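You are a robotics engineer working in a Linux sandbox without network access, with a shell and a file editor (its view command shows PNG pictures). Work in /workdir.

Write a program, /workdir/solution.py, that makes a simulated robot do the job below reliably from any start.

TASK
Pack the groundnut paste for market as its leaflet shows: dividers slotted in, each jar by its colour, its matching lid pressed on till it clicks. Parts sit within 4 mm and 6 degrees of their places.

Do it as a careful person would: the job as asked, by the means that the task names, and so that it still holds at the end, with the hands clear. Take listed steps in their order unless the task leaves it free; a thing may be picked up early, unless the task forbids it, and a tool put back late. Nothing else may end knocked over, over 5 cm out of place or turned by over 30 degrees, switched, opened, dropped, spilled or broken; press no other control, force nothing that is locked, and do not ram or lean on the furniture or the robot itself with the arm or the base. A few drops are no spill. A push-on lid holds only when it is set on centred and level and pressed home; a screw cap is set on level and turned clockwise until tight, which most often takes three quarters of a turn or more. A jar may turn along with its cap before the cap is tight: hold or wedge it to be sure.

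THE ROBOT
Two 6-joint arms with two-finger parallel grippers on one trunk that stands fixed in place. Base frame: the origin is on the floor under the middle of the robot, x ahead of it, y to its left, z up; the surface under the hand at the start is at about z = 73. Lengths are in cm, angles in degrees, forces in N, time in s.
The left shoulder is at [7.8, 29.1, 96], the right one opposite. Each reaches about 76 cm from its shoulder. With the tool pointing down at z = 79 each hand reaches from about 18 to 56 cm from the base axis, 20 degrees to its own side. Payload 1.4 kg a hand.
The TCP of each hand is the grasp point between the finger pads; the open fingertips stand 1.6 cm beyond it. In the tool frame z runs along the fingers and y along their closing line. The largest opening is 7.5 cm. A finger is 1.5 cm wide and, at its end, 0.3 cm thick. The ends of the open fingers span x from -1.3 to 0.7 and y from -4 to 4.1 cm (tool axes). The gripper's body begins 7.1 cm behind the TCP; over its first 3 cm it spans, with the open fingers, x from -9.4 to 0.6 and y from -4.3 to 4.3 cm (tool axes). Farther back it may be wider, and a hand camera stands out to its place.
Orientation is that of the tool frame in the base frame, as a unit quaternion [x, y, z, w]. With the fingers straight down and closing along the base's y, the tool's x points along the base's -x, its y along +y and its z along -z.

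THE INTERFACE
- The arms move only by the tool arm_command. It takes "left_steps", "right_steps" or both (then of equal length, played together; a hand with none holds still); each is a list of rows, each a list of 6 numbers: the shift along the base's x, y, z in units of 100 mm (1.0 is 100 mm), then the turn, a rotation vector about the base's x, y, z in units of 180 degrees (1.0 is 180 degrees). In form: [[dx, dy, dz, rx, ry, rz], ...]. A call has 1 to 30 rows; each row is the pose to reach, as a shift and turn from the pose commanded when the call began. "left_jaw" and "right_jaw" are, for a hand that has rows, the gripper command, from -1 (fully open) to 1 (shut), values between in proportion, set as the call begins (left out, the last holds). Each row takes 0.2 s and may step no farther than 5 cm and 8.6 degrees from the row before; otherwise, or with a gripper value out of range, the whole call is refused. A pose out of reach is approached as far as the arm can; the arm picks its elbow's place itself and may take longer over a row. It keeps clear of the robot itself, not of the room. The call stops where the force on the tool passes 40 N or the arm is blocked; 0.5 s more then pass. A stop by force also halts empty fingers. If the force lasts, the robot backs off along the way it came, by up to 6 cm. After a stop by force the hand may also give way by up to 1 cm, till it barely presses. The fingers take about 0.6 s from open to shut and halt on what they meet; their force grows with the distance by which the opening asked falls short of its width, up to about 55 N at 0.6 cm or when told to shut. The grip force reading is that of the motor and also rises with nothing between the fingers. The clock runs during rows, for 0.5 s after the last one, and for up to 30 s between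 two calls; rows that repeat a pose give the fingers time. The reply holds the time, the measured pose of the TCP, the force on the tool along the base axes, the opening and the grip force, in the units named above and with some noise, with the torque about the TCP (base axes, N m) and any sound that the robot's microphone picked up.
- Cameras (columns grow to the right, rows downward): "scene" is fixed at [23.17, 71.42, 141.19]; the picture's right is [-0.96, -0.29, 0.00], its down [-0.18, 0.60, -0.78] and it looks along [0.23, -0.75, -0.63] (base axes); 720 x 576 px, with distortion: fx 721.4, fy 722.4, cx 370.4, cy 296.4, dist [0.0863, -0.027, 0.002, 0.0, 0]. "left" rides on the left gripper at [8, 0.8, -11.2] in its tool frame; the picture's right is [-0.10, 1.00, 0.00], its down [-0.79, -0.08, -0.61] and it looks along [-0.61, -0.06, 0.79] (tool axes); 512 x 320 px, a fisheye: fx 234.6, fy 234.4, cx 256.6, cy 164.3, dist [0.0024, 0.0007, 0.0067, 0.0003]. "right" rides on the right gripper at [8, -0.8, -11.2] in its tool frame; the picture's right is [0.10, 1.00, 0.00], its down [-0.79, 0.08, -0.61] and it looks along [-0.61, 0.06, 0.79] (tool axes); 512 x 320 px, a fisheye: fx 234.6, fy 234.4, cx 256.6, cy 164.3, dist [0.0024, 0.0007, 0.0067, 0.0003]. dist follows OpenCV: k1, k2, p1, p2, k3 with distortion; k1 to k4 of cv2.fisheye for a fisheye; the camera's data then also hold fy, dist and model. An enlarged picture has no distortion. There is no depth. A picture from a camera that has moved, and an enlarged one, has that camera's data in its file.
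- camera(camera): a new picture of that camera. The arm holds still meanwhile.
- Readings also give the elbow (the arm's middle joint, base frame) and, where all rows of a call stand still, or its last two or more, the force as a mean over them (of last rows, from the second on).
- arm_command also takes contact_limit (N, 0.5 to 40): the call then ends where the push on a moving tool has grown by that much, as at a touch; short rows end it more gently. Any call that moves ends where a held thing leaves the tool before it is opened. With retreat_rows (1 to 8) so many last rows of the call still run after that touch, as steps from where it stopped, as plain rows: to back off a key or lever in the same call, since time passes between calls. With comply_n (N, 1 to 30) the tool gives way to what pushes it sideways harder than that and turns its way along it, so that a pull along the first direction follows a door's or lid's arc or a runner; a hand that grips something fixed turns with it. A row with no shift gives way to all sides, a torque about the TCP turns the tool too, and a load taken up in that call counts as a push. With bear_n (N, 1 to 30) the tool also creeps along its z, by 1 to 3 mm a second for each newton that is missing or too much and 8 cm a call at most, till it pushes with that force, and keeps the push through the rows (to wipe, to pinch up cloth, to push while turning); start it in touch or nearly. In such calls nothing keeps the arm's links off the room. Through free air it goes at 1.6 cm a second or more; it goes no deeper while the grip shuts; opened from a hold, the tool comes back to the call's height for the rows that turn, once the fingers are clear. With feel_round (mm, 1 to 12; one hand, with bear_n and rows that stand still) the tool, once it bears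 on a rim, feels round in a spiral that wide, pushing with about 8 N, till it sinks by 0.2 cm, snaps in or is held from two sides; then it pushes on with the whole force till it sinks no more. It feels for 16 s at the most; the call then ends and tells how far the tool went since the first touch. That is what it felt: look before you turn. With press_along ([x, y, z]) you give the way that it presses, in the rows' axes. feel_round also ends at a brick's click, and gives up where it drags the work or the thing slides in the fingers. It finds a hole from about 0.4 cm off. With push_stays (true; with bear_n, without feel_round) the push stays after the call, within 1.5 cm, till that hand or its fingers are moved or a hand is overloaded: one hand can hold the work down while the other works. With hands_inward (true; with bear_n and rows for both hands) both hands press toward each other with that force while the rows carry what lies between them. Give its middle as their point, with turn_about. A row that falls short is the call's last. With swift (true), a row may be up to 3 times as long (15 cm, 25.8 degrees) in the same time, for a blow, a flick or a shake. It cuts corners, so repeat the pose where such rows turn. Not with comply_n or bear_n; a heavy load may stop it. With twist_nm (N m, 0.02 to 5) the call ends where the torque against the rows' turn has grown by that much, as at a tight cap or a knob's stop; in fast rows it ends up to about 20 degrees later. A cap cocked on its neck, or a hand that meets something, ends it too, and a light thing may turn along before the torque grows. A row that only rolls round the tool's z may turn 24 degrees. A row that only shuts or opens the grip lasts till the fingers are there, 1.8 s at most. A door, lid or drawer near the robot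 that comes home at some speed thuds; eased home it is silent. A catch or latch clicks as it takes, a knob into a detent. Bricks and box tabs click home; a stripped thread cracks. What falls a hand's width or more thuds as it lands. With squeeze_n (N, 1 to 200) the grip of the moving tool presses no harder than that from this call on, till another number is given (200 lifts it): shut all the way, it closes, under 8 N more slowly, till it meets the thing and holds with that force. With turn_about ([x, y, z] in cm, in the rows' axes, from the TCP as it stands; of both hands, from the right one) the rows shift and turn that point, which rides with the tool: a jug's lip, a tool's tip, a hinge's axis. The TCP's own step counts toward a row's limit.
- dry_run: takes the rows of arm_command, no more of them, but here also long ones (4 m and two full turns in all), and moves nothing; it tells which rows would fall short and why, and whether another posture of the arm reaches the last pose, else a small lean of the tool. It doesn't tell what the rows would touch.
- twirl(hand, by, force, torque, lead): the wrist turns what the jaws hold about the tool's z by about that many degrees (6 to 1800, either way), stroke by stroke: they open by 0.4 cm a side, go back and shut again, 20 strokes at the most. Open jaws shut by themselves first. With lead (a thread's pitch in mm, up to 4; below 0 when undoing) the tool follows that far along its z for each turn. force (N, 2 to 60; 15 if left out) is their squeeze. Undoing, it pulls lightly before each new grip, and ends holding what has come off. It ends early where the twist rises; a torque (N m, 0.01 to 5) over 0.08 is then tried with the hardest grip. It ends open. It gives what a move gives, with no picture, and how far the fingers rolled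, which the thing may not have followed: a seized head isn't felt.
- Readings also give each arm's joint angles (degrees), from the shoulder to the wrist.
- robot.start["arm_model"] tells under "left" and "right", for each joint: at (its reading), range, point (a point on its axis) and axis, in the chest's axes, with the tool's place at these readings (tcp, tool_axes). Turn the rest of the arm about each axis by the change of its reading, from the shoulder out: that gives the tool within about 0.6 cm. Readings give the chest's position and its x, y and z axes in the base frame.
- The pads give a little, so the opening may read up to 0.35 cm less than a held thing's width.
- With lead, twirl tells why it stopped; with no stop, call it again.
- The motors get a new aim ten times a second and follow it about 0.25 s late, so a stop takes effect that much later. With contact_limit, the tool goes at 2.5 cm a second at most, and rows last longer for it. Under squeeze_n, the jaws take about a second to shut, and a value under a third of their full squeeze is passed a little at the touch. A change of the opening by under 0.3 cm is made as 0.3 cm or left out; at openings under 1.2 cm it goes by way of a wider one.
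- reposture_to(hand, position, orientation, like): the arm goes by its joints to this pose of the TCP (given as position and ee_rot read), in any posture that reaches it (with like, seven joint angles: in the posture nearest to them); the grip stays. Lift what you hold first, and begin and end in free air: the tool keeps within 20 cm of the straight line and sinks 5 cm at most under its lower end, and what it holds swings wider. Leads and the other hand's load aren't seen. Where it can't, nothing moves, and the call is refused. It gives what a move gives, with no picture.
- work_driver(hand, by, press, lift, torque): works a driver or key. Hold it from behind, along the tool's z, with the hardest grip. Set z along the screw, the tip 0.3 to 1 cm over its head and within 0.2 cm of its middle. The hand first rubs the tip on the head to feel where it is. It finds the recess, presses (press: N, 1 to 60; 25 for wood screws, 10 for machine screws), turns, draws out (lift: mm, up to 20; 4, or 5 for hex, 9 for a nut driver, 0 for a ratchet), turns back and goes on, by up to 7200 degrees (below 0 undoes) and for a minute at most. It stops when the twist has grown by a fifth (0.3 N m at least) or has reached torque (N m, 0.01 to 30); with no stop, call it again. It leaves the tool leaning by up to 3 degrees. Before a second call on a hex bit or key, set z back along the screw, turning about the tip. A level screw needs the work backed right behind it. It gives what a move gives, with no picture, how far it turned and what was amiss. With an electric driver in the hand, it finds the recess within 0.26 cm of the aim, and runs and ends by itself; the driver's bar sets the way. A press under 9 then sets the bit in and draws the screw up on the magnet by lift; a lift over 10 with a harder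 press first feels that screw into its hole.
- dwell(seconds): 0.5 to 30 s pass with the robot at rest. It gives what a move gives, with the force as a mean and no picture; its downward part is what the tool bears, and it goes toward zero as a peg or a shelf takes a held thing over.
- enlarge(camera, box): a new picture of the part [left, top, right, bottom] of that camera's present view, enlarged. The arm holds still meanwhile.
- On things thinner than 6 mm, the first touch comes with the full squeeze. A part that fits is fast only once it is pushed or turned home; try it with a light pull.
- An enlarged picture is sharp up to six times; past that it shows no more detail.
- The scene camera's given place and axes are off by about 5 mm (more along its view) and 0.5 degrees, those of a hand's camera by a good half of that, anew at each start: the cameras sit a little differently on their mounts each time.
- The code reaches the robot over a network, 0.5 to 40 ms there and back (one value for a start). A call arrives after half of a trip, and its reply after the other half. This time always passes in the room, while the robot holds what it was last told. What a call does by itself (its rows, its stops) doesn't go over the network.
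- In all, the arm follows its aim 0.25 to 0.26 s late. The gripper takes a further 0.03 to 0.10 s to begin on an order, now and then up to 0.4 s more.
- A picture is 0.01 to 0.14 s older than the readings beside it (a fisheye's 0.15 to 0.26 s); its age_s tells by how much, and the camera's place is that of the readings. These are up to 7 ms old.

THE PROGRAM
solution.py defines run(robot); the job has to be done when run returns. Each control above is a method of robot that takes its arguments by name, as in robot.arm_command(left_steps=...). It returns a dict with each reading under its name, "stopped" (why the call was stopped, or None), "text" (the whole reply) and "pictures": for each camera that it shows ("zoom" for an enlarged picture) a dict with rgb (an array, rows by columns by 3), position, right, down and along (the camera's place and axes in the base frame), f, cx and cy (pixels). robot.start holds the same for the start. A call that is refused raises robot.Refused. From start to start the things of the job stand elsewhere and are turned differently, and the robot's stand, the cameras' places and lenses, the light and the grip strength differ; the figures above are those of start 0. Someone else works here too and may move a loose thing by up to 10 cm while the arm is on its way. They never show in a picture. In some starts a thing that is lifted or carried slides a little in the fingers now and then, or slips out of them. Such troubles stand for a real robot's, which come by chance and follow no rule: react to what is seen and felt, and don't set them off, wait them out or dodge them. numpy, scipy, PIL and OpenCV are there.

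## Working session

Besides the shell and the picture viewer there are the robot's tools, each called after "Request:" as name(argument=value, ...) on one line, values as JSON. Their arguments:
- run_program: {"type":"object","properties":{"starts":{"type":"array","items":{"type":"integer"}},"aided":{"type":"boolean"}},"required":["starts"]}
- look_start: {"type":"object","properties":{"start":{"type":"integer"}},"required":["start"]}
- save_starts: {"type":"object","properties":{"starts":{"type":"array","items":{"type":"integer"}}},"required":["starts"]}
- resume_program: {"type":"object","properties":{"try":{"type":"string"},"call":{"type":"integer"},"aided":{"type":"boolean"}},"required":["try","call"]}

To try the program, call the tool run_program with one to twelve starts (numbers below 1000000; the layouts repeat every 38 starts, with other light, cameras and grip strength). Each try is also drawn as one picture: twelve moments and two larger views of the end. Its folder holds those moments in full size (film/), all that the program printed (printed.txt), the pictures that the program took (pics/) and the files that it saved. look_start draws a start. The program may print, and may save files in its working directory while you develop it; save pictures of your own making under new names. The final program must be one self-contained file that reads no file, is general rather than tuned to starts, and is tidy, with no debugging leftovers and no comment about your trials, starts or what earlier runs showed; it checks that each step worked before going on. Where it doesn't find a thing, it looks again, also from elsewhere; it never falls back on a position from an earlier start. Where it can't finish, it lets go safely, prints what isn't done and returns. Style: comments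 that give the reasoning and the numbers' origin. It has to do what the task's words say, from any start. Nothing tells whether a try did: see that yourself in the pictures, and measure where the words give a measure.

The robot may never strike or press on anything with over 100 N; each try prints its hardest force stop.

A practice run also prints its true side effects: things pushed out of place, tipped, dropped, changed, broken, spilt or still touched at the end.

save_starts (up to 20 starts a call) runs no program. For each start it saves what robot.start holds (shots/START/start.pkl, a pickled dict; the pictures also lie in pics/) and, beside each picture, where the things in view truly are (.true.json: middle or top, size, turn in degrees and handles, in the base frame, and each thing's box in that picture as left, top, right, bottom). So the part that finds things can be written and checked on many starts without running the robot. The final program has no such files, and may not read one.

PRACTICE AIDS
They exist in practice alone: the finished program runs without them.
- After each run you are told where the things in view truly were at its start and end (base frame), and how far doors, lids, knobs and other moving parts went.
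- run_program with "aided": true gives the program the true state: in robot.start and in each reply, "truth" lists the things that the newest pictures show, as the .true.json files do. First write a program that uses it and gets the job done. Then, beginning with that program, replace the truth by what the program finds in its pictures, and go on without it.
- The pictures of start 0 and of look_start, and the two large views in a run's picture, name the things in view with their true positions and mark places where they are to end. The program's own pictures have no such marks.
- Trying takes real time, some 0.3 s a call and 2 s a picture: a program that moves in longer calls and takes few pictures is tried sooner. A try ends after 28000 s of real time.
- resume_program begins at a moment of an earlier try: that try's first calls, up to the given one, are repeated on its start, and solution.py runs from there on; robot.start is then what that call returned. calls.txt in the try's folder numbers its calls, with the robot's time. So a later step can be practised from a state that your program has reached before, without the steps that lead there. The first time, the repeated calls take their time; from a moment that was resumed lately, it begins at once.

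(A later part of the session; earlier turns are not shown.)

```bash
cd /workdir/dev; cat src/00_head.py src/10_geom.py src/20_shapes.py
```

```text
"""Pack a market crate of groundnut paste as its leaflet shows.

The order is the leaflet's: the long divider, the two short ones, the red jars
along the red wall, the yellow jars along the yellow wall, the red lids, the
yellow lids.

The slots leave 1 mm of play, while the hands truly lie up to 1 cm and 6 degrees
from their readings. So the scene camera only gives a rough map, and every grasp
and every setting down is steered by the hand's own camera, which sees the held
part and its place in one picture. Lengths are in cm and angles in degrees.
"""
import contextlib
import copy
import itertools

import cv2
import numpy as np
from scipy.optimize import linear_sum_assignment
from scipy.spatial import ConvexHull
from scipy.spatial.transform import Rotation


# ---------------------------------------------------------------------------
# Rigid poses, as 4 x 4 matrices
# ---------------------------------------------------------------------------

UP = np.array([0.0, 0.0, 1.0])
inv, norm = np.linalg.inv, np.linalg.norm


def sin(angle):
    return np.sin(np.radians(angle))


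def cos(angle):
    return np.cos(np.radians(angle))


def wrap(angle):
    return (angle + 180.0) % 360.0 - 180.0


def bearing(v):
    return np.degrees(np.arctan2(v[1], v[0]))


def toward(angle):
    return np.array([cos(angle), sin(angle), 0.0])


def unit(v):
    return v / np.maximum(norm(v, axis=-1, keepdims=True), 1e-9)


def turn(axis, angle):
    """Rotation matrix about the x, y or z axis (0, 1 or 2)."""
    i, j = (axis + 1) % 3, (axis + 2) % 3
    R = np.eye(3)
    R[i, i] = R[j, j] = cos(angle)
    R[j, i] = sin(angle)
    R[i, j] = -R[j, i]
    return R


def rotation(vector):
    return Rotation.from_rotvec(vector, degrees=True).as_matrix()


def rotvec(R):
    return Rotation.from_matrix(R).as_rotvec(degrees=True)


def pose(p=(0, 0, 0), R=np.eye(3)):
    T = np.eye(4)
    T[:3, :3], T[:3, 3] = R, p
    return T


def flat(x, y, z, yaw=0.0):
    return pose((x, y, z), turn(2, yaw))


def apply(T, points):
    return np.asarray(points, float) @ T[:3, :3].T + T[:3, 3]


def shifted(T, shift):
    return pose(shift) @ T


def raised(T, height):
    return shifted(T, UP * height)


def yaw_of(T):
    return bearing(T[:3, 0])


def tilt_of(T):
    return np.degrees(np.arccos(np.clip(T[2, 2], -1, 1)))


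def twist(v, pivot):
    """The motion that turns by v[:3] about the pivot and shifts by v[3:]."""
    R = rotation(v[:3])
    return pose(pivot + v[3:] - R @ pivot, R)


def between(A, B, t):
    R = rotation(t * rotvec(B[:3, :3] @ A[:3, :3].T)) @ A[:3, :3]
    return pose(A[:3, 3] + t * (B[:3, 3] - A[:3, 3]), R)


def gap(A, B):
    """Distance and angle between two poses."""
    return norm(B[:3, 3] - A[:3, 3]), norm(rotvec(B[:3, :3] @ A[:3, :3].T))


def righting(axis):
    """The smallest rotation that sets this axis upright."""
    about = np.cross(axis, UP)
    return rotation(unit(about) * np.degrees(np.arctan2(norm(about), axis[2])))


# ---------------------------------------------------------------------------
# Solids: each can be hit by rays and can list points along its edges
# ---------------------------------------------------------------------------

EDGE_STEP = 0.45


class Block:
    """A convex solid with flat faces, whose edges are rounded by `bevel`.

    With a `seam` of 1 or -1 its top or bottom face joins another block without a visible edge.
    """

    def __init__(self, corners, stuff, bevel=0.0, seam=0):
        self.corners = np.array(corners, float)
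        self.stuff = self.top = stuff
        self.planes = np.unique(ConvexHull(self.corners).equations.round(6), axis=0)
        on = abs(self.corners @ self.planes[:, :3].T + self.planes[:, 3]) < 1e-4
        rows = []
        for a, b in itertools.combinations(range(len(self.corners)), 2):
            faces = self.planes[on[a] & on[b], :3]
            if len(faces) == 2 and faces[0] @ faces[1] < 0.9 and (faces[:, 2] * seam).max() < 0.9:
                span = self.corners[b] - self.corners[a]
                n = round(norm(span) / EDGE_STEP)
                # Only the short edges across a board tell where it ends, so they count threefold.
                spots = (np.arange(n) + 0.5) / n if n > 1 else (0.28, 0.5, 0.72)
                rows += [(self.corners[a] + span * spot, unit(span), *faces, np.full(3, bevel)) for spot in spots]
        self._edges = np.array(rows).transpose(1, 0, 2)

    def edges(self, eye):
        """Points, tangents, the normals of the two faces that meet there, and the rounding."""
        return self._edges

    def hit(self, eye, rays):
        """Distance along each ray to the solid (inf for a miss), and the normal there."""
        slope = rays @ self.planes[:, :3].T
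        slope[abs(slope) < 1e-9] = 1e-9
        t = -(self.planes[:, :3] @ eye + self.planes[:, 3]) / slope
        entries = np.where(slope < 0, t, -np.inf)
        enter, leave = entries.max(1), np.where(slope > 0, t, np.inf).min(1)
        return np.where((enter < leave) & (enter > 0), enter, np.inf), self.planes[entries.argmax(1), :3]

    def distance(self, points):
        return (points @ self.planes[:, :3].T + self.planes[:, 3]).max(1)


def box(xs, ys, zs, stuff, bevel=0.0, seam=0):
    return Block(list(itertools.product(xs, ys, zs)), stuff, bevel, seam)


class Drum:
    """An upright cylinder round the z axis."""

    def __init__(self, radius, zs, stuff, top=None, bevel=(0.0, 0.0)):
        self.radius, self.zs, self.stuff, self.top, self.bevel = radius, zs, stuff, top or stuff, bevel
        self.corners = np.array(list(itertools.product((-radius, radius), (-radius, radius), zs)))

    def edges(self, eye):
        around = np.array([toward(a) for a in np.arange(0, 360, 9)])
        rows = [(self.radius * n + z * UP, np.cross(UP, n), n, sign * UP, np.full(3, bevel))
                for z, sign, bevel in zip(self.zs, (-1, 1), self.bevel) for n in around]
        if norm(eye[:2]) > self.radius:
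            half = np.degrees(np.arccos(self.radius / norm(eye[:2])))
            count = round((self.zs[1] - self.zs[0]) / EDGE_STEP)
            for n in (toward(bearing(eye) + half), toward(bearing(eye) - half)):
                for i in range(count):
                    z = self.zs[0] + (self.zs[1] - self.zs[0]) * (i + 0.5) / count
                    rows.append((self.radius * n + z * UP, UP, n, n, np.zeros(3)))
        return np.array(rows).transpose(1, 0, 2)

    def hit(self, eye, rays):
        a = np.maximum((rays[:, :2] ** 2).sum(1), 1e-12)
        b = rays[:, :2] @ eye[:2]
        square = b * b - a * (eye[:2] @ eye[:2] - self.radius ** 2)
        root = np.sqrt(np.maximum(square, 0))
        climb = np.where(abs(rays[:, 2]) < 1e-9, 1e-9, rays[:, 2])
        caps = (np.array(self.zs)[:, None] - eye[2]) / climb
        side, cap = (-b - root) / a, caps.min(0)
        enter, leave = np.maximum(side, cap), np.minimum((-b + root) / a, caps.max(0))
        normal = np.where((cap > side)[:, None], -np.sign(climb)[:, None] * UP,
                          unit((eye + rays * side[:, None]) * [1, 1, 0]))
        return np.where((square > 0) & (enter < leave) & (enter > 0), enter, np.inf), normal

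    def distance(self, points):
        return np.maximum(norm(points[:, :2], axis=1) - self.radius,
                          np.maximum(self.zs[0] - points[:, 2], points[:, 2] - self.zs[1]))


# ---------------------------------------------------------------------------
# The things of the job. Their sizes were measured in enlarged pictures.
# ---------------------------------------------------------------------------

TABLE = 73.0
# The crate: x runs along it, y toward its red wall, z up from the table.
CRATE_X, CRATE_Y, RIM = 10.7, 7.4, 4.6
WALL, LINER, FLOOR, SLOT = 0.6, 0.5, 0.8, 0.8
CROSS_X = 3.3           # the short dividers' slots lie this far from the middle
CELL_X, CELL_Y = 6.6, 3.3
# Dividers: x runs along them, z up from their lower edge.
LONG, SHORT, BOARD, BOARD_H = 20.0, 13.4, 0.6, 3.6
LENGTH = {"long": LONG, "short": SHORT}
RACK_PITCH, RACK_FLOOR = 4.2, 0.8
JAR_R, JAR_H, NECK_R, FOIL_R, SHOULDER, LABEL = 2.7, 6.2, 2.35, 2.17, 4.95, (1.3, 4.55)
LID_R, LID_H = 2.7, 1.6
LID_SEAT = 5.0          # a lid that is home has its lower edge at the jar's shoulder
# The leaflet is an A3 sheet that leans back by 30 degrees; x runs away from the robot.
LEAFLET_Y, LEAFLET_BACK, LEAFLET_H = 21.0, 15.0, 26.0
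# The arms stand on a slab; dry runs gave its front and its top.
SLAB_X, SLAB_Z = 16.7, 84.7

# Each stuff's colour as log(R/G) and log(G/B): these hardly change with the
# light, and only the difference between two stuffs is ever used.
STUFFS = {
    "table": (0.28, 0.10), "wood": (0.30, 0.35), "pale": (0.20, 0.30), "red": (1.15, -0.15),
    "yellow": (0.25, 1.45), "paste": (0.48, 0.75), "foil": (0.0, -0.15), "dark": (0.0, -0.15),
    "paper": (0.0, -0.1), "hidden": (0.0, 0.0),
}
STUFF_ID = {name: i for i, name in enumerate(STUFFS)}
CHROMA = np.array(list(STUFFS.values()))


def crate_shape():
    x, y, zs = CRATE_X - WALL, CRATE_Y - WALL, (FLOOR, RIM)
    parts = [box((-CRATE_X, CRATE_X), (-CRATE_Y, CRATE_Y), (0, FLOOR), "wood", 0.05)]
    for s, paint in ((1, "red"), (-1, "yellow")):
        parts.append(box((-CRATE_X, CRATE_X), (s * y, s * CRATE_Y), zs, paint, 0.05))
        parts.append(box((s * x, s * CRATE_X), (-y, y), zs, "wood", 0.05))
        for xs in ((-x, -CROSS_X - SLOT / 2), (-CROSS_X + SLOT / 2, CROSS_X - SLOT / 2), (CROSS_X + SLOT / 2, x)):
            parts.append(box(xs, (s * (y - LINER), s * y), zs, "wood", 0.1))
        for ys in ((LINER - y, -SLOT / 2), (SLOT / 2, y - LINER)):
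            parts.append(box((s * (x - LINER), s * x), ys, zs, "wood", 0.1))
    return parts


def divider_shape(length, stuff="pale"):
    """The long one is notched twice from above, a short one once from below."""
    ys, half, end = (-BOARD / 2, BOARD / 2), BOARD_H / 2, length / 2
    notches, whole, cut, side = ((-CROSS_X, CROSS_X), (0, half), (half, BOARD_H), 1) if length == LONG else \
        ((0,), (half, BOARD_H), (0, half), -1)
    stops = [-end] + [x + s * SLOT / 2 for x in notches for s in (-1, 1)] + [end]
    teeth = [box(xs, ys, cut, stuff, seam=-side) for xs in zip(stops[::2], stops[1::2])]
    return [box((-end, end), ys, whole, stuff, seam=side)] + teeth


def jar_shape(colour):
    return [Drum(JAR_R, (0, LABEL[0]), "paste", bevel=(0.15, 0)), Drum(JAR_R, LABEL, colour),
            Drum(JAR_R, (LABEL[1], SHOULDER), "paste", bevel=(0, 0.2)),
            Drum(NECK_R, (SHOULDER, JAR_H - 0.01), "paste", bevel=(0, 0.2)),
            Drum(FOIL_R, (JAR_H - 0.01, JAR_H), "paste", "foil")]


def lid_shape(colour):
    return [Drum(LID_R, (0, LID_H), colour, bevel=(0.05, 0.1))]


def capped_shape(colour):
    return jar_shape(colour)[:3] + [Drum(LID_R, (LID_SEAT, LID_SEAT + LID_H), colour, bevel=(0.05, 0.1))]


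def rack_shape():
    rails = [box((-5, 5), (k * RACK_PITCH + s * 0.4, k * RACK_PITCH + s * 0.9), (RACK_FLOOR, 1.8), "table")
             for k in (-1, 0, 1) for s in (-1, 1)]
    return [box((-5, 5), (-5.5, 5.5), (0, RACK_FLOOR), "table")] + rails


CRATE = crate_shape()
SLAB_MASK = box((0, SLAB_X + 0.6), (-60, 60), (TABLE, SLAB_Z), "hidden")
LEAFLET = [Block([(x, s * LEAFLET_Y, z) for x, z in ((0, 0), (LEAFLET_BACK, 0), (LEAFLET_BACK, LEAFLET_H))
                  for s in (-1, 1)], "paper")]
SHAPES = {"crate": lambda _: CRATE, "leaflet": lambda _: LEAFLET, "rack": lambda _: rack_shape(),
          "long": lambda _: divider_shape(LONG), "short": lambda _: divider_shape(SHORT),
          "jar": jar_shape, "lid": lid_shape, "capped": capped_shape,
          # Only for planning: a piece of the crate's wall, and the room that all jars will take up.
          "wall": lambda _: [], "load": lambda _: []}
ROUND = ("jar", "lid", "capped")
# Plainer solids, for keeping clear of things.
HULLS = {
    "crate": [box((-CRATE_X, CRATE_X), (-CRATE_Y, CRATE_Y), (0, FLOOR), "wood")]
    + [box((-CRATE_X, CRATE_X), (s * CRATE_Y, s * (CRATE_Y - WALL - LINER)), (0, RIM), "wood") for s in (-1, 1)]
    + [box((s * CRATE_X, s * (CRATE_X - WALL - LINER)), (-CRATE_Y, CRATE_Y), (0, RIM), "wood") for s in (-1, 1)],
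    "leaflet": LEAFLET,
    "rack": [box((-5, 5), (-5.5, 5.5), (0, 1.8), "wood")],
    "long": [box((-LONG / 2, LONG / 2), (-BOARD / 2, BOARD / 2), (0, BOARD_H), "pale")],
    "short": [box((-SHORT / 2, SHORT / 2), (-BOARD / 2, BOARD / 2), (0, BOARD_H), "pale")],
    "jar": [Drum(JAR_R, (0, JAR_H), "paste")],
    "lid": [Drum(LID_R, (0, LID_H), "paste")],
    "capped": [Drum(JAR_R, (0, LID_SEAT + LID_H), "paste")],
    "wall": [box((-1, 1), (-0.5, 0.5), (0, RIM), "wood")],
    "load": [box((-CELL_X - JAR_R, CELL_X + JAR_R), (-CELL_Y - JAR_R, CELL_Y + JAR_R), (0, FLOOR + LID_SEAT + LID_H), "paste")],
}


def finger_shape(side, stuff, grow=0.0):
    """A finger in tool axes with its pad on the plane y = 0, as a tip and a root.

    Each level gives z, the far end of the finger along x, and its thickness. A mask
    is grown all round, except for the gap through which a divider's far end shows.
    """
    levels = [(1.55, -0.4, 0.25, -1), (-1.3, -3.1, 0.8, 0), (-5.3, -8.0, 2.4, 2.7), (-6.4, -9.2, 2.4, 2.7)]
    rings = [[(x, side * y, z + (grow if z > 0 else 0)) for x in (0.65 + grow, back - grow) for y in (inner * grow, thick + grow)]
             for z, back, thick, inner in levels]
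    return [Block(rings[0] + rings[1], stuff), Block(rings[1] + rings[2] + rings[3], stuff)]


PINCH = (0.0, 0.0, 0.8)     # where the pads meet what they hold
FINGERS = {side: finger_shape(side, "dark") for side in (-1, 1)}
FINGER_MASKS = {side: finger_shape(side, "hidden", 0.15) for side in (-1, 1)}
PALM_MASK = [box((-9.4, 0.9), (-6.4, 6.4), (-25, -6.0), "hidden")]


def hand_mask(tool, opening):
    """The bodies by which a hand hides things from its own camera."""
    return [(tool, PALM_MASK)] + [(tool @ pose((0, s * opening / 2, 0)), FINGER_MASKS[s]) for s in (-1, 1)]
```

```bash
cd /workdir/dev; cat src/30_vision.py src/35_search.py
```

```text
# ---------------------------------------------------------------------------
# Fitting solids to pictures
# ---------------------------------------------------------------------------

class View:
    """A picture with its camera's pose (x right, y down, z along)."""

    def __init__(self, picture):
        axes = np.array([picture["right"], picture["down"], picture["along"]], float).T
        self.T = pose(picture["position"], Rotation.from_matrix(axes).as_matrix())
        self.f = np.array([picture["f"], picture.get("fy", picture["f"])], float)
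        self.centre = np.array([picture["cx"], picture["cy"]], float)
        self.dist, self.model = picture.get("dist"), picture.get("model")
        self.rgb = cv2.GaussianBlur(np.asarray(picture["rgb"], np.float32), (0, 0), 0.7)
        self.size = np.array(self.rgb.shape[1::-1])
        # Of a hand's camera: the arm's joint readings, and the bodies of the hand.
        self.joints, self.hand = None, []

    def project(self, points):
        """Pixels of points of the base frame; those behind the camera land far outside."""
        Y = apply(inv(self.T), points)
        xy = Y[..., :2] / np.maximum(Y[..., 2:], 0.05)
        r2 = np.minimum((xy ** 2).sum(-1, keepdims=True), 400)
        if self.model == "fisheye":
            angle = np.arctan(np.sqrt(r2))
            xy = unit(xy) * angle * (1 + sum(k * angle ** (2 * i + 2) for i, k in enumerate(self.dist)))
        elif self.dist is not None:
            k1, k2, p1, p2, k3 = self.dist
            r2, x, y = np.minimum(r2, 1), xy[..., :1], xy[..., 1:]
            xy = xy * (1 + k1 * r2 + k2 * r2 ** 2 + k3 * r2 ** 3) + np.concatenate(
                [2 * p1 * x * y + p2 * (r2 + 2 * x * x), p1 * (r2 + 2 * y * y) + 2 * p2 * x * y], -1)
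        return np.where(Y[..., 2:] > 0.5, xy * self.f + self.centre, -1e4)

    def carried(self, tool, bodies):
        """This view in the frame of the tool that took it, with the bodies that then stood round."""
        view = copy.copy(self)
        view.T, view.hand = inv(tool) @ self.T, [(inv(tool) @ T, solids) for T, solids in self.hand + bodies]
        return view

    def inside(self, pixels, margin=0):
        return ((pixels >= margin) & (pixels <= self.size - 1 - margin)).all(-1)


def sample(image, pixels):
    """The image's values at an array of pixels (any shape, x and y last)."""
    flat_pixels = pixels.reshape(-1, 2).astype(np.float32)
    # cv2.remap takes maps of under 32767 rows and columns, so they are folded.
    padded = np.zeros((-(-len(flat_pixels) // 1024) * 1024, 2), np.float32)
    padded[:len(flat_pixels)] = flat_pixels
    values = cv2.remap(image, padded.reshape(-1, 1024, 2), None, cv2.INTER_LINEAR, borderMode=cv2.BORDER_REPLICATE)
    return values.reshape(len(padded), -1)[:len(flat_pixels)].reshape(pixels.shape[:-1] + image.shape[2:])


def features(rgb):
    """Log brightness and the two log colour ratios; the 8 calms the grain of dark pixels."""
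    r, g, b = np.moveaxis(np.log(rgb + 8.0), -1, 0)
    return np.stack([(r + g) / 2, r - g, g - b], -1)


def cast(scene, eye, rays):
    """What each ray meets first in a scene of (pose, solids): distance, stuff, normal, index of the body."""
    far = np.full(len(rays), np.inf)
    stuff, normal, body = np.zeros(len(rays), int), np.tile(UP, (len(rays), 1)), np.full(len(rays), -1)
    for index, (T, solids) in enumerate(scene):
        local_eye, local_rays = apply(inv(T), eye), rays @ T[:3, :3]
        for solid in solids:
            t, n = solid.hit(local_eye, local_rays)
            nearer = t < far
            if nearer.any():
                far[nearer], normal[nearer], body[nearer] = t[nearer], n[nearer] @ T[:3, :3].T, index
                stuff[nearer] = np.where(n[nearer, 2] > 0.9, STUFF_ID[solid.top], STUFF_ID[solid.stuff])
    return far, stuff, normal, body


class Outline:
    """The edges of some bodies that a view should show, and the change of colour across each."""

    def __init__(self, view, bodies, others):
        eye = view.T[:3, 3]
        points, tangents, outward = [], [], []
        for T, solids in bodies:
            local_eye = apply(inv(T), eye)
            for solid in solids:
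                X, t, n1, n2, bevel = solid.edges(local_eye)
                sight = unit(X - local_eye)
                front1, front2 = (n1 * sight).sum(1) < 1e-3, (n2 * sight).sum(1) < 1e-3
                # A rounded edge shows where the line of sight grazes it or, seen
                # from the front, in the middle of its rounding.
                out = unit(np.cross(sight, t))
                out *= np.sign((out * (n1 + n2)).sum(1))[:, None]
                out = np.where((front1 & front2)[:, None], unit(n1 + n2), out)
                X, corner = X + bevel * (out - n1 - n2), X + 0.02 * (n1 + n2)
                points.append(apply(T, X[front1 | front2]))
                tangents.append(t[front1 | front2] @ T[:3, :3].T)
                outward.append(apply(T, corner[front1 | front2]))
        X, t, corner = np.vstack(points), np.vstack(tangents), np.vstack(outward)
        scene = list(bodies) + list(others) + view.hand
        keep = np.flatnonzero(view.inside(view.project(X), 4))
        keep = keep[cast(scene, eye, unit(corner[keep] - eye))[0] > norm(corner[keep] - eye, axis=1) - 0.2]
        # Coinciding edges of touching solids count once.
        keep = keep[np.unique(np.round(np.c_[X[keep] / 0.12, abs(t[keep]) * 2]), axis=0, return_index=True)[1]]
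        X, t = X[keep], t[keep]
        depth = norm(X - eye, axis=1)
        across = np.cross(unit(X - eye), t)
        slant = norm(across, axis=1)
        aside = unit(across) * np.maximum(0.09, 1.5 * depth / view.f[0])[:, None]
        (far_a, stuff_a, normal_a, body_a), (far_b, stuff_b, normal_b, body_b) = (
            cast(scene, eye, unit(X + s * aside - eye)) for s in (-1, 1))
        own = ((body_a >= 0) & (body_a < len(bodies))) | ((body_b >= 0) & (body_b < len(bodies)))
        with np.errstate(invalid="ignore"):
            differs = (stuff_a != stuff_b) | ((normal_a * normal_b).sum(1) < 0.6) | (abs(far_a - far_b) > 1.5)
        keep = (own & differs & (np.minimum(far_a, far_b) > depth - 2.0) & (slant > 0.2)
                & (stuff_a != STUFF_ID["hidden"]) & (stuff_b != STUFF_ID["hidden"]))
        self.view, self.points, self.tangents, self.aside = view, X[keep], t[keep], aside[keep]
        self.step = CHROMA[stuff_b[keep]] - CHROMA[stuff_a[keep]]
        self.coloured = norm(self.step, axis=1) > 0.4
        # Bare wood is brighter than the table and the fingers; elsewhere the sign is unknown.
        light = [np.isin(s[keep], (STUFF_ID["pale"], STUFF_ID["wood"])) for s in (stuff_a, stuff_b)]
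        pale_top = [(s[keep] == STUFF_ID["pale"]) & (n[keep, 2] > 0.8) for s, n in ((stuff_a, normal_a), (stuff_b, normal_b))]
        dark = [s[keep] == STUFF_ID["dark"] for s in (stuff_a, stuff_b)]
        self.sign = np.sign(pale_top[1] * 1.0 - pale_top[0] + (light[1] & dark[0]) - (light[0] & dark[1]))

    def linearise(self, motion, pivot):
        """Pixels, edge normals, edge lengths and the pixels' change with a further twist."""
        X = apply(motion, self.points)
        pixels = self.view.project(X)
        along = self.view.project(X + self.tangents @ motion[:3, :3].T * 0.05) - pixels
        normals = unit(along[:, ::-1] * [-1, 1])
        normals *= np.sign(((self.view.project(X + self.aside) - pixels) * normals).sum(1))[:, None]
        change = np.stack([(self.view.project(apply(twist(e * 0.01, pivot), X)) - pixels) / 0.01 for e in np.eye(6)], -1)
        return pixels, normals, norm(along, axis=1) * EDGE_STEP / 0.05, change

    def match(self, jump):
        """How well a jump of features (..., edges, 3) suits each edge, from 0 to 1."""
        size = np.maximum((self.step ** 2).sum(1), 1e-6)
        by_colour = np.clip((jump[..., 1:] * self.step).sum(-1) / size / 0.5, 0, 1)
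        contrast = np.where(self.sign == 0, norm(jump, axis=-1), jump[..., 0] * self.sign)
        return np.where(self.coloured, by_colour, np.clip(contrast / 0.3, 0, 1) * np.where(self.sign == 0, 0.4, 0.7))

    def peaks(self, pixels, normals, lengths, reach):
        """The four best steps of colour across each edge within reach: offsets (px) and weights."""
        offsets = np.arange(-reach - 3, reach + 4)
        along = normals[:, ::-1] * [-1, 1] * np.minimum(lengths, 14)[:, None]
        grid = (pixels[:, None, None] + offsets[:, None, None] * normals[:, None, None]
                + np.linspace(-0.4, 0.4, 5)[:, None] * along[:, None, None])
        profile = sample(self.view.rgb, grid).mean(2)
        slope = norm(profile[:, 2:] - profile[:, :-2], axis=-1)[:, 1:-1]
        before, here, after = slope[:, :-2], slope[:, 1:-1], slope[:, 2:]
        tone = features(profile)
        weight = self.match((tone[:, 5:-1] - tone[:, 1:-5]).transpose(1, 0, 2)).T
        weight = weight * ((here >= before) & (here > after)) * self.view.inside(grid[:, 3:-3, 2], 2)
        exact = offsets[3:-3] + np.clip(0.5 * (after - before) / np.maximum(2 * here - before - after, 1e-6), -0.5, 0.5)
        best = np.argsort(-weight, 1)[:, :4]
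        return np.take_along_axis(exact, best, 1), np.take_along_axis(weight, best, 1)


class Fit:
    """Finds the common motion of some bodies that lays their edges on those in the views.

    The motion is a twist about the pivot. `spread` (6 x k) holds its independent
    standard deviations as columns, so a fit can be tied to a plane or an axis.
    `others` are bodies that stay put and only hide things or lie behind them.
    """

    def __init__(self, views, bodies, others, pivot, spread, seed=0):
        self.views, self.bodies, self.others, self.pivot, self.spread = views, bodies, others, pivot, spread
        self.z = np.zeros(spread.shape[1])      # the motion, in units of the spread's columns
        self.cov = np.eye(len(self.z))
        self.score, self.count = 0.0, 0         # the share and the number of the edge pieces that were found
        self._search(np.random.default_rng(seed))
        for reach in (7, 4):
            self._refine(reach)

    @property
    def motion(self):
        return twist(self.spread @ self.z, self.pivot)

    def _outlines(self):
        moved = [(self.motion @ T, solids) for T, solids in self.bodies]
        return [o for o in (Outline(view, moved, self.others) for view in self.views) if len(o.points)]

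    def _linearise(self, outline):
        pixels, normals, lengths, change = outline.linearise(np.eye(4), self.pivot + (self.spread @ self.z)[3:])
        return pixels, normals, lengths, change @ self.spread

    def _search(self, rng):
        """Cross-entropy search: draw motions, keep the best, and look at ever finer detail."""
        root = np.eye(len(self.z)) * 1.3
        tones = {id(view): features(view.rgb) for view in self.views}
        for stage in range(9):
            if stage % 3 == 0:
                start = self.z
                found = [(o, *self._linearise(o)) for o in self._outlines()]
            if not found:
                return
            draws = self.z + rng.standard_normal((400, len(self.z))) @ root.T
            draws[0] = self.z
            total, edges = np.zeros(len(draws)), 0
            for outline, pixels, normals, _, change in found:
                scatter = np.median(norm(np.einsum("ni,nij->nj", normals, change) @ root, axis=1))
                width = float(np.clip(scatter * 0.35, 1.5, 7))
                tone = cv2.GaussianBlur(tones[id(outline.view)], (0, 0), width * 0.6)
                at = pixels + (change @ (draws - start).T).transpose(2, 0, 1)
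                jump = sample(tone, at + width * normals) - sample(tone, at - width * normals)
                total += (outline.match(jump) * outline.view.inside(at)).sum(1)
                edges += len(pixels)
            total = total / edges - 0.002 * (draws ** 2).sum(1)
            best = draws[np.argsort(-total)[:30]]
            self.z = best[:12].mean(0)
            root = np.linalg.cholesky(0.8 * np.atleast_2d(np.cov(best.T)) + 0.2 * root @ root.T)

    def _refine(self, reach):
        """Least squares on the nearest suitable steps of colour, with a window that narrows."""
        rows, offsets, weights, ideal = [], [], [], []
        for outline in self._outlines():
            pixels, normals, lengths, change = self._linearise(outline)
            offset, weight = outline.peaks(pixels, normals, lengths, reach)
            rows.append(np.einsum("ni,nij->nj", normals, change))
            offsets.append(offset)
            weights.append(weight)
            ideal.append(np.where(outline.coloured, 1.0, np.where(outline.sign == 0, 0.4, 0.7)))
        if not rows:
            self.score, self.count = 0.0, 0
            return
        J, offset, weight, ideal = np.vstack(rows), np.vstack(offsets), np.vstack(weights), np.concatenate(ideal)
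        step = np.zeros(len(self.z))
        for window in np.geomspace(reach / 2, 0.9, 8):
            miss = offset - (J @ step)[:, None]
            share = weight * np.exp(-0.5 * (miss / window) ** 2)
            trust = share.max(1) * share.sum(1) / (share.sum(1) + 0.05) / max(window, 1.2) ** 2
            target = (share * offset).sum(1) / np.maximum(share.sum(1), 1e-9)
            info = J.T @ (J * trust[:, None]) + np.eye(len(self.z))
            step = np.linalg.solve(info, J.T @ (trust * target) - self.z)
        self.z, self.cov = self.z + step, inv(info)
        found = (weight * (abs(offset - (J @ step)[:, None]) < 1.6)).max(1)
        self.score, self.count = found.sum() / (ideal.sum() + 2), int((found > 0.2).sum())


def spread(turns, shifts):
    """Independent deviations about and along the base's axes, as columns; zeros are left out."""
    columns = np.diag(np.r_[np.broadcast_to(turns, 3), np.broadcast_to(shifts, 3)].astype(float))
    return columns[:, columns.any(0)]


def best_fit(views, bodies, others, pivot, spreads, enough):
    """Fits within ever wider spreads until the score is enough. Gives the best fit and its spread's index.

    Too narrow a spread may lay the edges on neighbouring ones, which shows as a
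    middling score or as a motion of many standard deviations.
    """
    ranked = []
    for index, columns in enumerate(spreads):
        fit = Fit(views, bodies, others, pivot, columns, index)
        ranked.append((fit.score - 0.004 * max(0, fit.z @ fit.z - 9) - 0.02 * index, fit, index))
        if ranked[-1][0] > enough:
            break
    return max(ranked, key=lambda entry: entry[0])[1:]


# ---------------------------------------------------------------------------
# Searching the whole bench for likely places, which a fit then has to confirm
# ---------------------------------------------------------------------------

GRID = 0.4
# All of the table that an arm can reach, and a little more.
GROUND = np.dstack(np.meshgrid(np.arange(10, 90, GRID), np.arange(-52, 52, GRID), [TABLE], indexing="ij"))


def strip(first, last, y):
    return [(x, y) for x in np.arange(first, last + 0.01, GRID)]


def rings(*radii):
    return [radius * toward(a)[:2] for radius in radii for a in range(0, 360, 15)]


def signs(thing, *load):
    """What a thing looks like from above: (look, height, spots, the share of them that must look so)."""
    kind, colour = thing.kind, thing.colour
    if kind in ("lid", "capped"):
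        return [(colour, thing.height, rings(0.8, 1.6, 2.3), 1.0), ("not " + colour, thing.height, rings(3.3), 0.7)]
    if kind == "jar":
        # Rays to the plane of the label's lower edge cross the label on the near side only.
        return [("grey", JAR_H, rings(0.7, 1.3, 1.8), 1.0), ("not grey", JAR_H, rings(2.7), 1.0),
                (colour, LABEL[0] + 0.3, rings(1.7, 2.4), 0.3)]
    if kind == "crate":
        x, y = CRATE_X - 0.5, CRATE_Y - WALL / 2
        return [("near red", RIM, strip(-x, x, y), 1.0), ("near yellow", RIM, strip(-x, x, -y), 1.0),
                ("not near red", RIM, strip(-x - 4, -x - 2, y) + strip(x + 2, x + 4, y) + strip(-x, x, y - 3), 1.0),
                ("not near yellow", RIM, strip(-x, x, 3 - y) + strip(-x, x, -y - 5), 1.0)]
    if kind == "leaflet":
        edge = [(0, y) for y in np.arange(-LEAFLET_Y, LEAFLET_Y, GRID)]
        beyond = [(0.6, s * (LEAFLET_Y + y)) for s in (-1, 1) for y in (0.8, 1.2, 1.6)]
        return [("paper", 0.3, np.add(edge, (0.6, 0)), 1.0), ("not paper", 0, np.add(edge, (-0.6, 0)), 1.0),
                ("not paper", 0.3, beyond, 1.0)]
    # A rack shows by the top edges of the dividers in it.
    top, edges, beside = RACK_FLOOR + BOARD_H, [], []
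    for divider in load:
        half, y = LENGTH[divider.kind] / 2 - 0.3, (inv(thing.T) @ divider.T)[1, 3]
        edges.append(("near pale", top, strip(-half, half, y), 1.0))
        beside += strip(-half, half, y + 1.4) + strip(-half, half, y - 1.4)
        edges.append(("not pale", top, [(s * (half + x), y) for s in (-1, 1) for x in (1.5, 3.0)], 0.7))
    return edges + [("not pale", top, beside, 0.45)]


class Overview:
    """Lays a view onto level planes and slides the signs of a thing over them."""

    def __init__(self, view):
        self.view = view
        # Colours are judged against the table's, which takes out the light and the camera's cast.
        tone, pixels = features(view.rgb), view.project(GROUND[30:140:3, 40:220:3])
        ground = sample(tone, pixels[view.inside(pixels)])
        ground = ground[ground[:, 1] > 0.1]
        light, red, yellow = np.moveaxis(tone - (np.median(ground, 0) if len(ground) else 0), -1, 0)

        def over(value, low, high):
            return np.clip((value - low) / (high - low), 0, 1).astype(np.float32)

        # The limits lie halfway between the colours measured on the table and on each stuff.
        grey = over(-red, 0.07, 0.17) * over(-yellow, 0.03, 0.15)
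        # In the robot's shadow a board is still a thin line that is lighter than what lies beside it.
        lighter = np.maximum(light, cv2.morphologyEx(light, cv2.MORPH_TOPHAT, np.ones((9, 9))) * 1.2)
        self.looks = {"red": over(red, 0.2, 0.4) * over(-yellow, -0.4, -0.2), "yellow": over(yellow, 0.35, 0.6),
                      "grey": grey, "paper": grey * over(light, 0.3, 0.6),
                      "pale": over(lighter, 0.3, 0.55) * over(yellow, -0.15, -0.05) * over(-yellow, -0.7, -0.5)}

    def layer(self, look, height):
        pixels = self.view.project(GROUND + height * UP)
        words = look.split()
        layer = sample(self.looks[words[-1]], pixels) * self.view.inside(pixels)
        if "near" in words:
            layer = cv2.dilate(layer, np.ones((3, 3)))
        return 1 - layer if "not" in words else layer

    def propose(self, family):
        """The likeliest poses of the first of these things, best first, as (likeness, pose)."""
        kind = family[0].kind
        groups = [(self.layer(look, height), np.array(spots), share) for look, height, spots, share in signs(*family)]
        yaws = (0,) if kind in ROUND else np.arange(-8, 9, 1) if kind == "leaflet" else np.arange(-180, 180, 4)
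        best, best_yaw = np.zeros(GROUND.shape[:2], np.float32), np.zeros(GROUND.shape[:2])
        for yaw in yaws:
            likeness = 1.0
            for layer, spots, share in groups:
                cells = np.rint(spots @ turn(2, yaw)[:2, :2].T / GRID).astype(int)
                reach = abs(cells).max()
                kernel = np.zeros((2 * reach + 1,) * 2, np.float32)
                np.add.at(kernel, tuple((cells + reach).T), 1 / len(cells))
                likeness = likeness * np.minimum(cv2.filter2D(layer, -1, kernel, borderType=cv2.BORDER_CONSTANT) / share, 1)
            best_yaw[likeness > best] = yaw
            best = np.maximum(best, likeness)
        found = []
        while len(found) < 6 and best.max() > 0.25:
            spot = GROUND.reshape(-1, 3)[best.argmax()]
            away = norm(GROUND - spot, axis=-1)
            # The middle of a flat peak.
            peak = GROUND[(away < 1.5) & (best > 0.95 * best.max())].mean(0)
            found.append((best.max(), flat(*peak, best_yaw.flat[best.argmax()])))
            best[away < 3.5] = 0
        return found
```

```bash
cd /workdir/dev; cat src/40_arm.py src/50_world.py
```

```text
# ---------------------------------------------------------------------------
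# An arm. Its joints are: swing, shoulder, elbow, wrist pitch, wrist side, roll.
# The lengths and ranges are those of robot.start["arm_model"].
# ---------------------------------------------------------------------------

UPPER_ARM, FOREARM, WRIST, STRAIGHT = 26.4, 25.22, 7.4, 13.76
TOOL_FROM_WRIST = np.array([4.4, 0.0, 16.63])
DOWN = np.diag([-1.0, 1.0, -1.0])
# The ranges less some room for the dither; the elbow stays well short of straight.
LOWEST = np.array([-120.0, -60.0, 29.0, -85.0, -80.0, -115.0])
HIGHEST = np.array([120.0, 110.0, 165.0, 85.0, 80.0, 115.0])
# Friction holds each joint until its command is about this far off. The signs
# make the joints' swings cancel at the tool, so that dithered rows stay short.
DEAD_BAND = np.array([0.55, 2.2, -1.6, -1.3, -1.1, 0.8])
# The joints are springs; these rates (N m per degree) make the read force match the one asked for.
STIFFNESS = np.radians([80.0, 80.0, 80.0, 10.0, 10.0, 10.0])
FULL_OPENING = 7.5
# The part of a hand's picture that shows the fingers, what they hold and what lies round it.
AT_THE_FINGERS = [106, 0, 406, 260]


def shoulder(side):
    return np.array([6.0, 30.0 * side, 96.0])


def forward(side, q):
    a, b, c = np.cumsum(q[1:4])
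    out = 2.0 + UPPER_ARM * sin(a) + FOREARM * sin(b - STRAIGHT) + WRIST * sin(c)
    up = UPPER_ARM * cos(a) + FOREARM * cos(b - STRAIGHT) + WRIST * cos(c)
    R = turn(2, q[0]) @ turn(1, c - 180) @ turn(0, q[4]) @ turn(2, q[5]) @ DOWN
    return pose(shoulder(side) + out * toward(q[0]) + up * UP + R @ TOOL_FROM_WRIST, R)


def inverse(side, T, elbow=STRAIGHT):
    """The joints for a tool pose. Where the elbow would have to be straighter than given, the tool falls short."""
    wrist = T[:3, 3] - T[:3, :3] @ TOOL_FROM_WRIST - shoulder(side)
    swing = bearing(wrist)
    M = turn(2, -swing) @ T[:3, :3] @ DOWN
    pitch = 180 + bearing((M[2, 2], M[0, 2]))
    out, up = norm(wrist[:2]) - 2.0 - WRIST * sin(pitch), wrist[2] - WRIST * cos(pitch)
    bend = np.degrees(np.arccos(np.clip(
        (out ** 2 + up ** 2 - UPPER_ARM ** 2 - FOREARM ** 2) / (2 * UPPER_ARM * FOREARM), -1, cos(elbow - STRAIGHT))))
    a = bearing((up, out)) - bearing((UPPER_ARM + FOREARM * cos(bend), FOREARM * sin(bend)))
    b = bend + STRAIGHT
    return np.array([swing, a, b, pitch - a - b, -np.degrees(np.arcsin(M[1, 2])), bearing((M[1, 1], M[1, 0]))])


def attitude(heading, tilt):
    """Tool axes with a level closing line, the fingers leaning from straight down toward the heading."""
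    return turn(2, heading) @ turn(1, -tilt) @ DOWN


class Trouble(Exception):
    """A step did not go as planned; the text says what was seen or felt."""


class Stopped(Trouble):
    """The robot has ended a move early."""


class Lost(Trouble):
    def __init__(self, thing, text=None):
        super().__init__(text or f"the {thing} is not where it was")
        self.thing = thing


class Arm:
    """Takes and gives true poses: `offsets` holds how far the joints lie from their readings."""

    def __init__(self, robot, name):
        self.robot, self.name, self.side = robot, name, 1 if name == "left" else -1
        self.offsets = np.zeros(6)
        self.snaps = 0
        self.take(robot.start)
        # Where the joints would come to rest without friction; all rows count from here.
        self.rest, self.unsure = self.joints, 20.0
        self.given_mount = self.mount = inv(self.tool) @ View(robot.start["pictures"][name]).T
        # What it holds, that thing's pose in the tool's frame, and the hold that was planned for it.
        self.held, self.grip, self.hold = None, None, None
        self.views = []     # the latest pictures of a held divider, in the tool's frame

    def take(self, reply):
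        R = Rotation.from_quat(reply[self.name + "_ee_rot"]).as_matrix()
        self.joints = inverse(self.side, pose(reply[self.name + "_position"], R))
        self.opening = reply[self.name + "_opening"]
        self.snaps += any("heard" in line and ("snap" in line or "click" in line) for line in reply["text"].splitlines())
        self.reply = reply

    @property
    def tool(self):
        return forward(self.side, self.joints + self.offsets)

    @property
    def aim(self):
        return forward(self.side, self.rest + self.offsets)

    def solve(self, T):
        """The joint readings that come nearest to a pose."""
        return np.clip(inverse(self.side, T, LOWEST[2] + self.offsets[2]) - self.offsets, LOWEST, HIGHEST)

    def slack(self, T):
        """Degrees left to the nearest joint limit; below zero out of reach."""
        q = inverse(self.side, T) - self.offsets
        return min((q - LOWEST).min(), (HIGHEST - q).min())

    def look(self, wide=False):
        """A picture of the hand's camera, whole or enlarged, with the best known pose of that camera."""
        # The picture is older than its readings, so the elbow must have stopped ringing.
        for _ in range(4):
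            before = self.tool
            self.play([self.rest])
            if gap(before, self.tool)[0] < 0.05:
                break
        if wide:
            view = View(self.robot.camera(camera=self.name)["pictures"][self.name])
        else:
            view = View(self.robot.enlarge(camera=self.name, box=AT_THE_FINGERS)["pictures"]["zoom"])
        self.joints = view.joints = inverse(self.side, view.T @ inv(self.given_mount))
        self.place(view)
        return view

    def place(self, view):
        """Brings a view and the held thing in line with what is now known of the arm's errors."""
        tool = forward(self.side, view.joints + self.offsets)
        view.T, view.hand = tool @ self.mount, hand_mask(tool, self.opening)
        if self.held:
            self.held.T = self.tool @ self.grip

    def find_mount(self, views):
        """The camera sits up to 1 cm off its given mount; its pictures of the open fingers tell how."""
        for view in views:
            view.T, view.hand = self.given_mount, [(np.eye(4), PALM_MASK)]
        fingers = [(pose((0, s * self.opening / 2, 0)), FINGERS[s]) for s in (-1, 1)]
        columns = np.kron(np.eye(2), self.given_mount[:3, :3]) @ spread(0.3, [0.3, 0.3, 0.5])
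        fit, _ = best_fit(views, fingers, [], self.given_mount[:3, 3], [columns, 1.5 * columns, 2 * columns], 0.52)
        note("fingers", fit)
        if fit.score < 0.35:
            raise Trouble(f"the {self.name} camera does not show its fingers")
        self.mount = inv(fit.motion) @ self.given_mount

    def play(self, path, opening=None, **options):
        """Runs rows through these joint readings, in as many calls as it takes."""
        if opening is not None:
            options[self.name + "_jaw"] = float(1 - 2 * opening / FULL_OPENING)
        # A row may step 5 cm and 8.6 degrees at most; longer steps are split.
        chain, path = [self.rest] + list(path), []
        for a, b in zip(chain, chain[1:]):
            shift, angle = gap(forward(self.side, a), forward(self.side, b))
            path += list(np.linspace(a, b, int(max(shift / 4.5, angle / 7.8)) + 2)[1:])
        for first in range(0, len(path), 30):
            part, base = path[first:first + 30], forward(self.side, self.rest)
            options[self.name + "_steps"] = [
                [*((T[:3, 3] - base[:3, 3]) / 10).tolist(), *(rotvec(T[:3, :3] @ base[:3, :3].T) / 180).tolist()]
                for T in (forward(self.side, q) for q in part)]
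            try:
                self.take(self.robot.arm_command(**options))
            except self.robot.Refused as refusal:
                raise Trouble(f"a move was refused: {refusal}") from refusal
            if self.reply[self.name + "_joint angles"][3] < STRAIGHT + 3:
                self.unlock()
                raise Trouble(f"the {self.name} elbow locked straight")
            if self.reply["stopped"]:
                self.rest, self.unsure = self.joints, 20.0
                raise Stopped(f"the {self.name} arm was stopped: {self.reply['stopped']}")
            self.rest = part[-1]

    def unlock(self):
        """Rows can't bend an elbow back that has passed through straight; a move by the joints can."""
        T = forward(self.side, inverse(self.side, raised(forward(self.side, self.joints), 6), LOWEST[2] + 10))
        like = list(self.reply[self.name + "_joint angles"])
        like[3] = LOWEST[2] + 10
        with contextlib.suppress(self.robot.Refused):
            self.take(self.robot.reposture_to(
                hand=self.name, position=T[:3, 3].tolist(), orientation=Rotation.from_matrix(T[:3, :3]).as_quat().tolist(),
                like=like))
        self.rest, self.unsure = self.joints, 20.0

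    def rows(self, poses, pace):
        """Joint readings along a chain of poses, `pace` cm or 2.5 times as many degrees apart."""
        chain = [self.aim] + list(poses)
        spans = [max(d, a / 2.5) for d, a in map(gap, chain, chain[1:])]
        marks = np.r_[0, np.cumsum(spans) + 1e-6 * np.arange(1, len(chain))]
        path = []
        for mark in np.linspace(0, marks[-1], int(np.ceil(marks[-1] / pace)) + 1)[1:]:
            i = min(np.searchsorted(marks, mark), len(spans))
            T = between(chain[i - 1], chain[i], (mark - marks[i - 1]) / (marks[i] - marks[i - 1]))
            path.append(self.solve(T))
        return path

    def glide(self, poses, pace=2.5, **options):
        """A plain move, which friction leaves up to 1 cm off."""
        path = self.rows(poses, pace)
        self.play(path + path[-1:], **options)
        self.unsure += 0.7

    def ease(self, goal, pace=0.4, fade=18, free=True, **options):
        """A move that ends within about 1.5 mm sideways and 3 mm in height.

        The commands swing across each joint's dead band, which cancels the friction
        while the joints themselves swing far less, and the swing fades out at the end.
        In free air the arm's resting place then also shows how much it sags.
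        """
        shift, angle = gap(self.aim, goal)
        path = self.rows([goal], max(pace, shift / 26, angle / 65))
        moving, fading = [(q, 1.0) for q in path], [(path[-1], size) for size in np.linspace(1.0, 0.3, fade)]
        for part in [moving + fading] if len(path) + fade < 30 else [moving, fading]:
            self.play([q + DEAD_BAND * size * (-1) ** (i // 2) for i, (q, size) in enumerate(part)] + path[-1:], **options)
        if free:
            # A running mean, as the scatter of one move is as large as the sag.
            gain = self.unsure / (self.unsure + 1)
            self.rest, self.unsure = self.rest + gain * (self.joints - self.rest), gain + 0.05

    def bear(self, steps, point, swing=1.0):
        """Dithered rows through (tool pose, downward force in N) at a point of the tool's frame.

        Merely aiming lower would make the soft arm slide outward on what it meets.
        Here each joint's spring is wound by just its share of a vertical force.
        """
        path = []
        for T, force in steps:
            q = self.solve(T)
            z = [apply(forward(self.side, q + self.offsets + 0.01 * e), point)[2] / 100 for e in np.eye(7, 6)]
            path.append(q + np.subtract(z[6], z[:6]) / np.radians(0.01) * force / STIFFNESS)
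        self.play([q + DEAD_BAND * swing * (-1) ** (i // 2) for i, q in enumerate(path)] + path[-1:])

    def jaws(self, opening, rows=3, **options):
        self.play([self.rest] * rows, opening, **options)


# ---------------------------------------------------------------------------
# The map of the bench, and the arms' errors
# ---------------------------------------------------------------------------

# The leaflet's steps: what goes in, and its seats in the crate's frame.
STEPS = [("long", None, [flat(0, 0, FLOOR)]), ("short", None, [flat(x, 0, FLOOR, 90) for x in (-CROSS_X, CROSS_X)])] + [
    (kind, colour, [flat(x, y, z) for x in (-CELL_X, 0, CELL_X)])
    for kind, z in (("jar", FLOOR), ("lid", FLOOR + LID_SEAT)) for colour, y in (("red", CELL_Y), ("yellow", -CELL_Y))]


class Thing:
    def __init__(self, kind, T, colour=None, carrier=None):
        self.kind, self.colour, self.T = kind, colour, T
        self.home = T               # where it stood at first
        self.solids, self.hull = SHAPES[kind](colour), HULLS[kind]
        self.height = max(solid.corners[:, 2].max() for solid in self.hull)
        self.carrier = carrier      # the rack or the crate that it stands in
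        self.seat = None            # the place in the crate's frame that it has been packed into
        self.missing = False        # whether it has to be sought again
        self.fixes = 0              # how often it has been taken up again to be centred

    def __str__(self):
        names = {"long": "long divider", "short": "short divider", "capped": "jar with its lid"}
        return f"{self.colour or ''} {names.get(self.kind, self.kind)}".strip()


def upright(T):
    """The nearest pose that stands on the table."""
    return flat(*T[:2, 3], TABLE, yaw_of(T))


class Bench:
    """Knows where things are, and learns the arms' errors from every sight of the crate.

    A Kalman filter holds the joint offsets of both arms and the crate's x, y and yaw.
    """

    def __init__(self, robot):
        self.robot = robot
        self.arms = [Arm(robot, "left"), Arm(robot, "right")]
        self.state = np.zeros(15)
        self.cov = np.diag(np.square([1.0, 1.5, 1.5, 3.0, 2.0, 3.5] * 2 + [0.0] * 3))
        for i, arm in enumerate(self.arms):
            arm.offsets = self.state[6 * i:6 * i + 6]
        self.crate, self.things = None, []
        self.zone = np.zeros((0, 2))    # where the job's things stood at first

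    def all(self, kind, colour=None):
        return [thing for thing in self.things if thing.kind == kind and colour in (None, thing.colour)]

    def loose(self, kind, colour=None):
        return [thing for thing in self.all(kind, colour) if thing.seat is None]

    def packed(self):
        return [thing for thing in self.things if thing.seat is not None and thing.carrier]

    def open_seats(self, kind, seats):
        taken = [thing.seat for thing in self.packed() if thing.kind == kind]
        taken += [thing.seat @ pose(LID_SEAT * UP) for thing in self.all("capped") if kind == "lid"]
        return [seat for seat in seats if all(gap(seat, other)[0] > 1 for other in taken)]

    def family(self, thing):
        """A thing and all that stands in it."""
        return [thing] + [other for other in self.things if other.carrier is thing]

    def bodies(self, *but):
        return [(thing.T, thing.solids) for thing in self.things if thing not in but] + [(np.eye(4), [SLAB_MASK])]

    def move(self, thing, T):
        motion = T @ inv(thing.T)
        for member in self.family(thing):
            member.T = motion @ member.T

    @contextlib.contextmanager
    def imagine(self, thing, T):
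        """Has a thing stand elsewhere on the map for a while."""
        before = thing.T
        self.move(thing, T)
        try:
            yield
        finally:
            self.move(thing, before)

    @contextlib.contextmanager
    def only(self, things):
        """Has the map hold just these things for a while."""
        before, self.things = self.things, things
        try:
            yield
        finally:
            self.things = before

    def put_crate(self, T):
        self.move(self.crate, T)
        self.state[12:] = T[0, 3], T[1, 3], yaw_of(T)

    def loosen_crate(self, shift, angle):
        """The crate may have moved by so much."""
        self.cov[12:, 12:] += np.diag(np.square([shift, shift, angle]))

    def sight_crate(self, view, arm):
        """Fits the crate, updates the filter and the view, and leaves the crate as this view shows it."""
        arm.place(view)
        self.move(self.crate, flat(*self.state[12:14], TABLE, self.state[14]))
        pivot, first, q = self.crate.T[:3, 3] + RIM * UP, 6 * self.arms.index(arm), view.joints + arm.offsets
        # The twist by which each number of the state would move the crate in the view.
        H = np.zeros((6, 15))
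        H[[3, 4, 2], [12, 13, 14]] = 1
        for j, e in enumerate(np.eye(6)):
            M = forward(arm.side, q + 0.01 * e) @ inv(forward(arm.side, q))
            H[:, first + j] = -np.r_[rotvec(M[:3, :3]), apply(M, pivot) - pivot] / 0.01
        # Three cases: the joints' usual play, which no offset explains; more play; a crate that has moved.
        covs, roots = [], []
        for play, shift, angle in ((0.15, 0.05, 0.1), (0.45, 0.2, 0.5), (0.2, 2.0, 6.0)):
            covs.append(self.cov + np.diag(np.square([0.0] * 12 + [shift, shift, angle])))
            roots.append(np.linalg.cholesky(H @ covs[-1] @ H.T + np.diag(np.square([2.5 * play] * 3 + [play] * 3))))
        # Jars hide most of the walls from a low camera, but not the dividers, which sit to within 1 mm.
        frame = [self.crate] + [thing for thing in self.packed() if thing.kind not in ROUND]
        fit, case = best_fit([view], [(thing.T, thing.solids) for thing in frame], self.bodies(*frame), pivot, roots, 0.62)
        note(f"crate{case}", fit)
        # Shifted by a whole cell the crate still scores up to 0.6, so a big change needs a clear fit.
        if fit.score < (0.43, 0.52, 0.62)[case] or fit.count < 25:
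            raise Lost(self.crate)
        seen = inv(view.T) @ fit.motion @ self.crate.T
        gain = covs[case] @ H.T @ inv(roots[case]).T
        self.state += gain @ fit.z
        self.cov = covs[case] - gain @ (np.eye(6) - fit.cov) @ gain.T
        # The offsets change a little with posture and load.
        self.cov[first:first + 6, first:first + 6] += np.eye(6) * 0.05 ** 2
        arm.place(view)
        self.move(self.crate, view.T @ seen)

    def sight(self, views, thing, shift, lean=0.4, lift=0.15):
        """Finds a standing thing again that is known to within about `shift`."""
        family, yaw = self.family(thing), 0 if thing.kind in ROUND else 3
        spreads = [spread([lean, lean, yaw * size], [size, size, lift + size / 5]) for size in (shift, 2 * shift + 0.2)]
        fit, wide = best_fit(views, [(member.T, member.solids) for member in family], self.bodies(*family),
                          thing.T[:3, 3] + UP, spreads, 0.62)
        note(str(thing), fit)
        # A jar's brown edges hardly show on the table, and in the crate half of them lie in the dark.
        least = 0.2 if thing.seat is not None else 0.3 if thing.kind == "jar" else 0.45
        # A wide search may settle on a neighbour, so it has to do better.
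        if fit.score < least + 0.12 * wide * (shift > 0.5) or fit.count < 12:
            raise Lost(thing)
        self.move(thing, fit.motion @ thing.T)

    def sight_held(self, view, arm, doubt=False):
        """Finds how the held thing sits in the fingers.

        It can slide along the pads and turn about the pinch; the pads keep it from
        leaning toward either of them. A divider is seen edge on, and edges behind
        it can pass for its ends, so a big change is only sought where there is doubt,
        and has to show before three backgrounds.
        """
        thing, across, up = arm.held, np.array([0.0, 1.0, 0.0]), arm.grip[:3, 2]
        if thing.kind in ROUND:
            views, solids, swing = [view.carried(arm.tool, self.bodies(thing))], thing.solids, 0
        else:
            # It may be lighter or darker than what lies behind it, so its colour is left open.
            views = arm.views = arm.views[-2:] + [view.carried(arm.tool, [])]
            solids, swing = divider_shape(LENGTH[thing.kind], "table"), 0.2
        axes = np.kron(np.eye(2), np.c_[np.cross(across, up), across, up])
        fits = [Fit(views, [(arm.grip, solids)], [], np.array(PINCH), axes @ spread([0, angle, swing], [slide, 0.06, slide]))
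                for slide, angle in ((0.08, 1.0), (0.5, 5.0))[:2 if thing.kind in ROUND or doubt and len(views) == 3 else 1]]
        fit = fits[-1] if fits[-1].score > fits[0].score + 0.04 else fits[0]
        note("held " + str(thing), fit, fits)
        arm.grip = fit.motion @ arm.grip
        thing.T = arm.tool @ arm.grip
```

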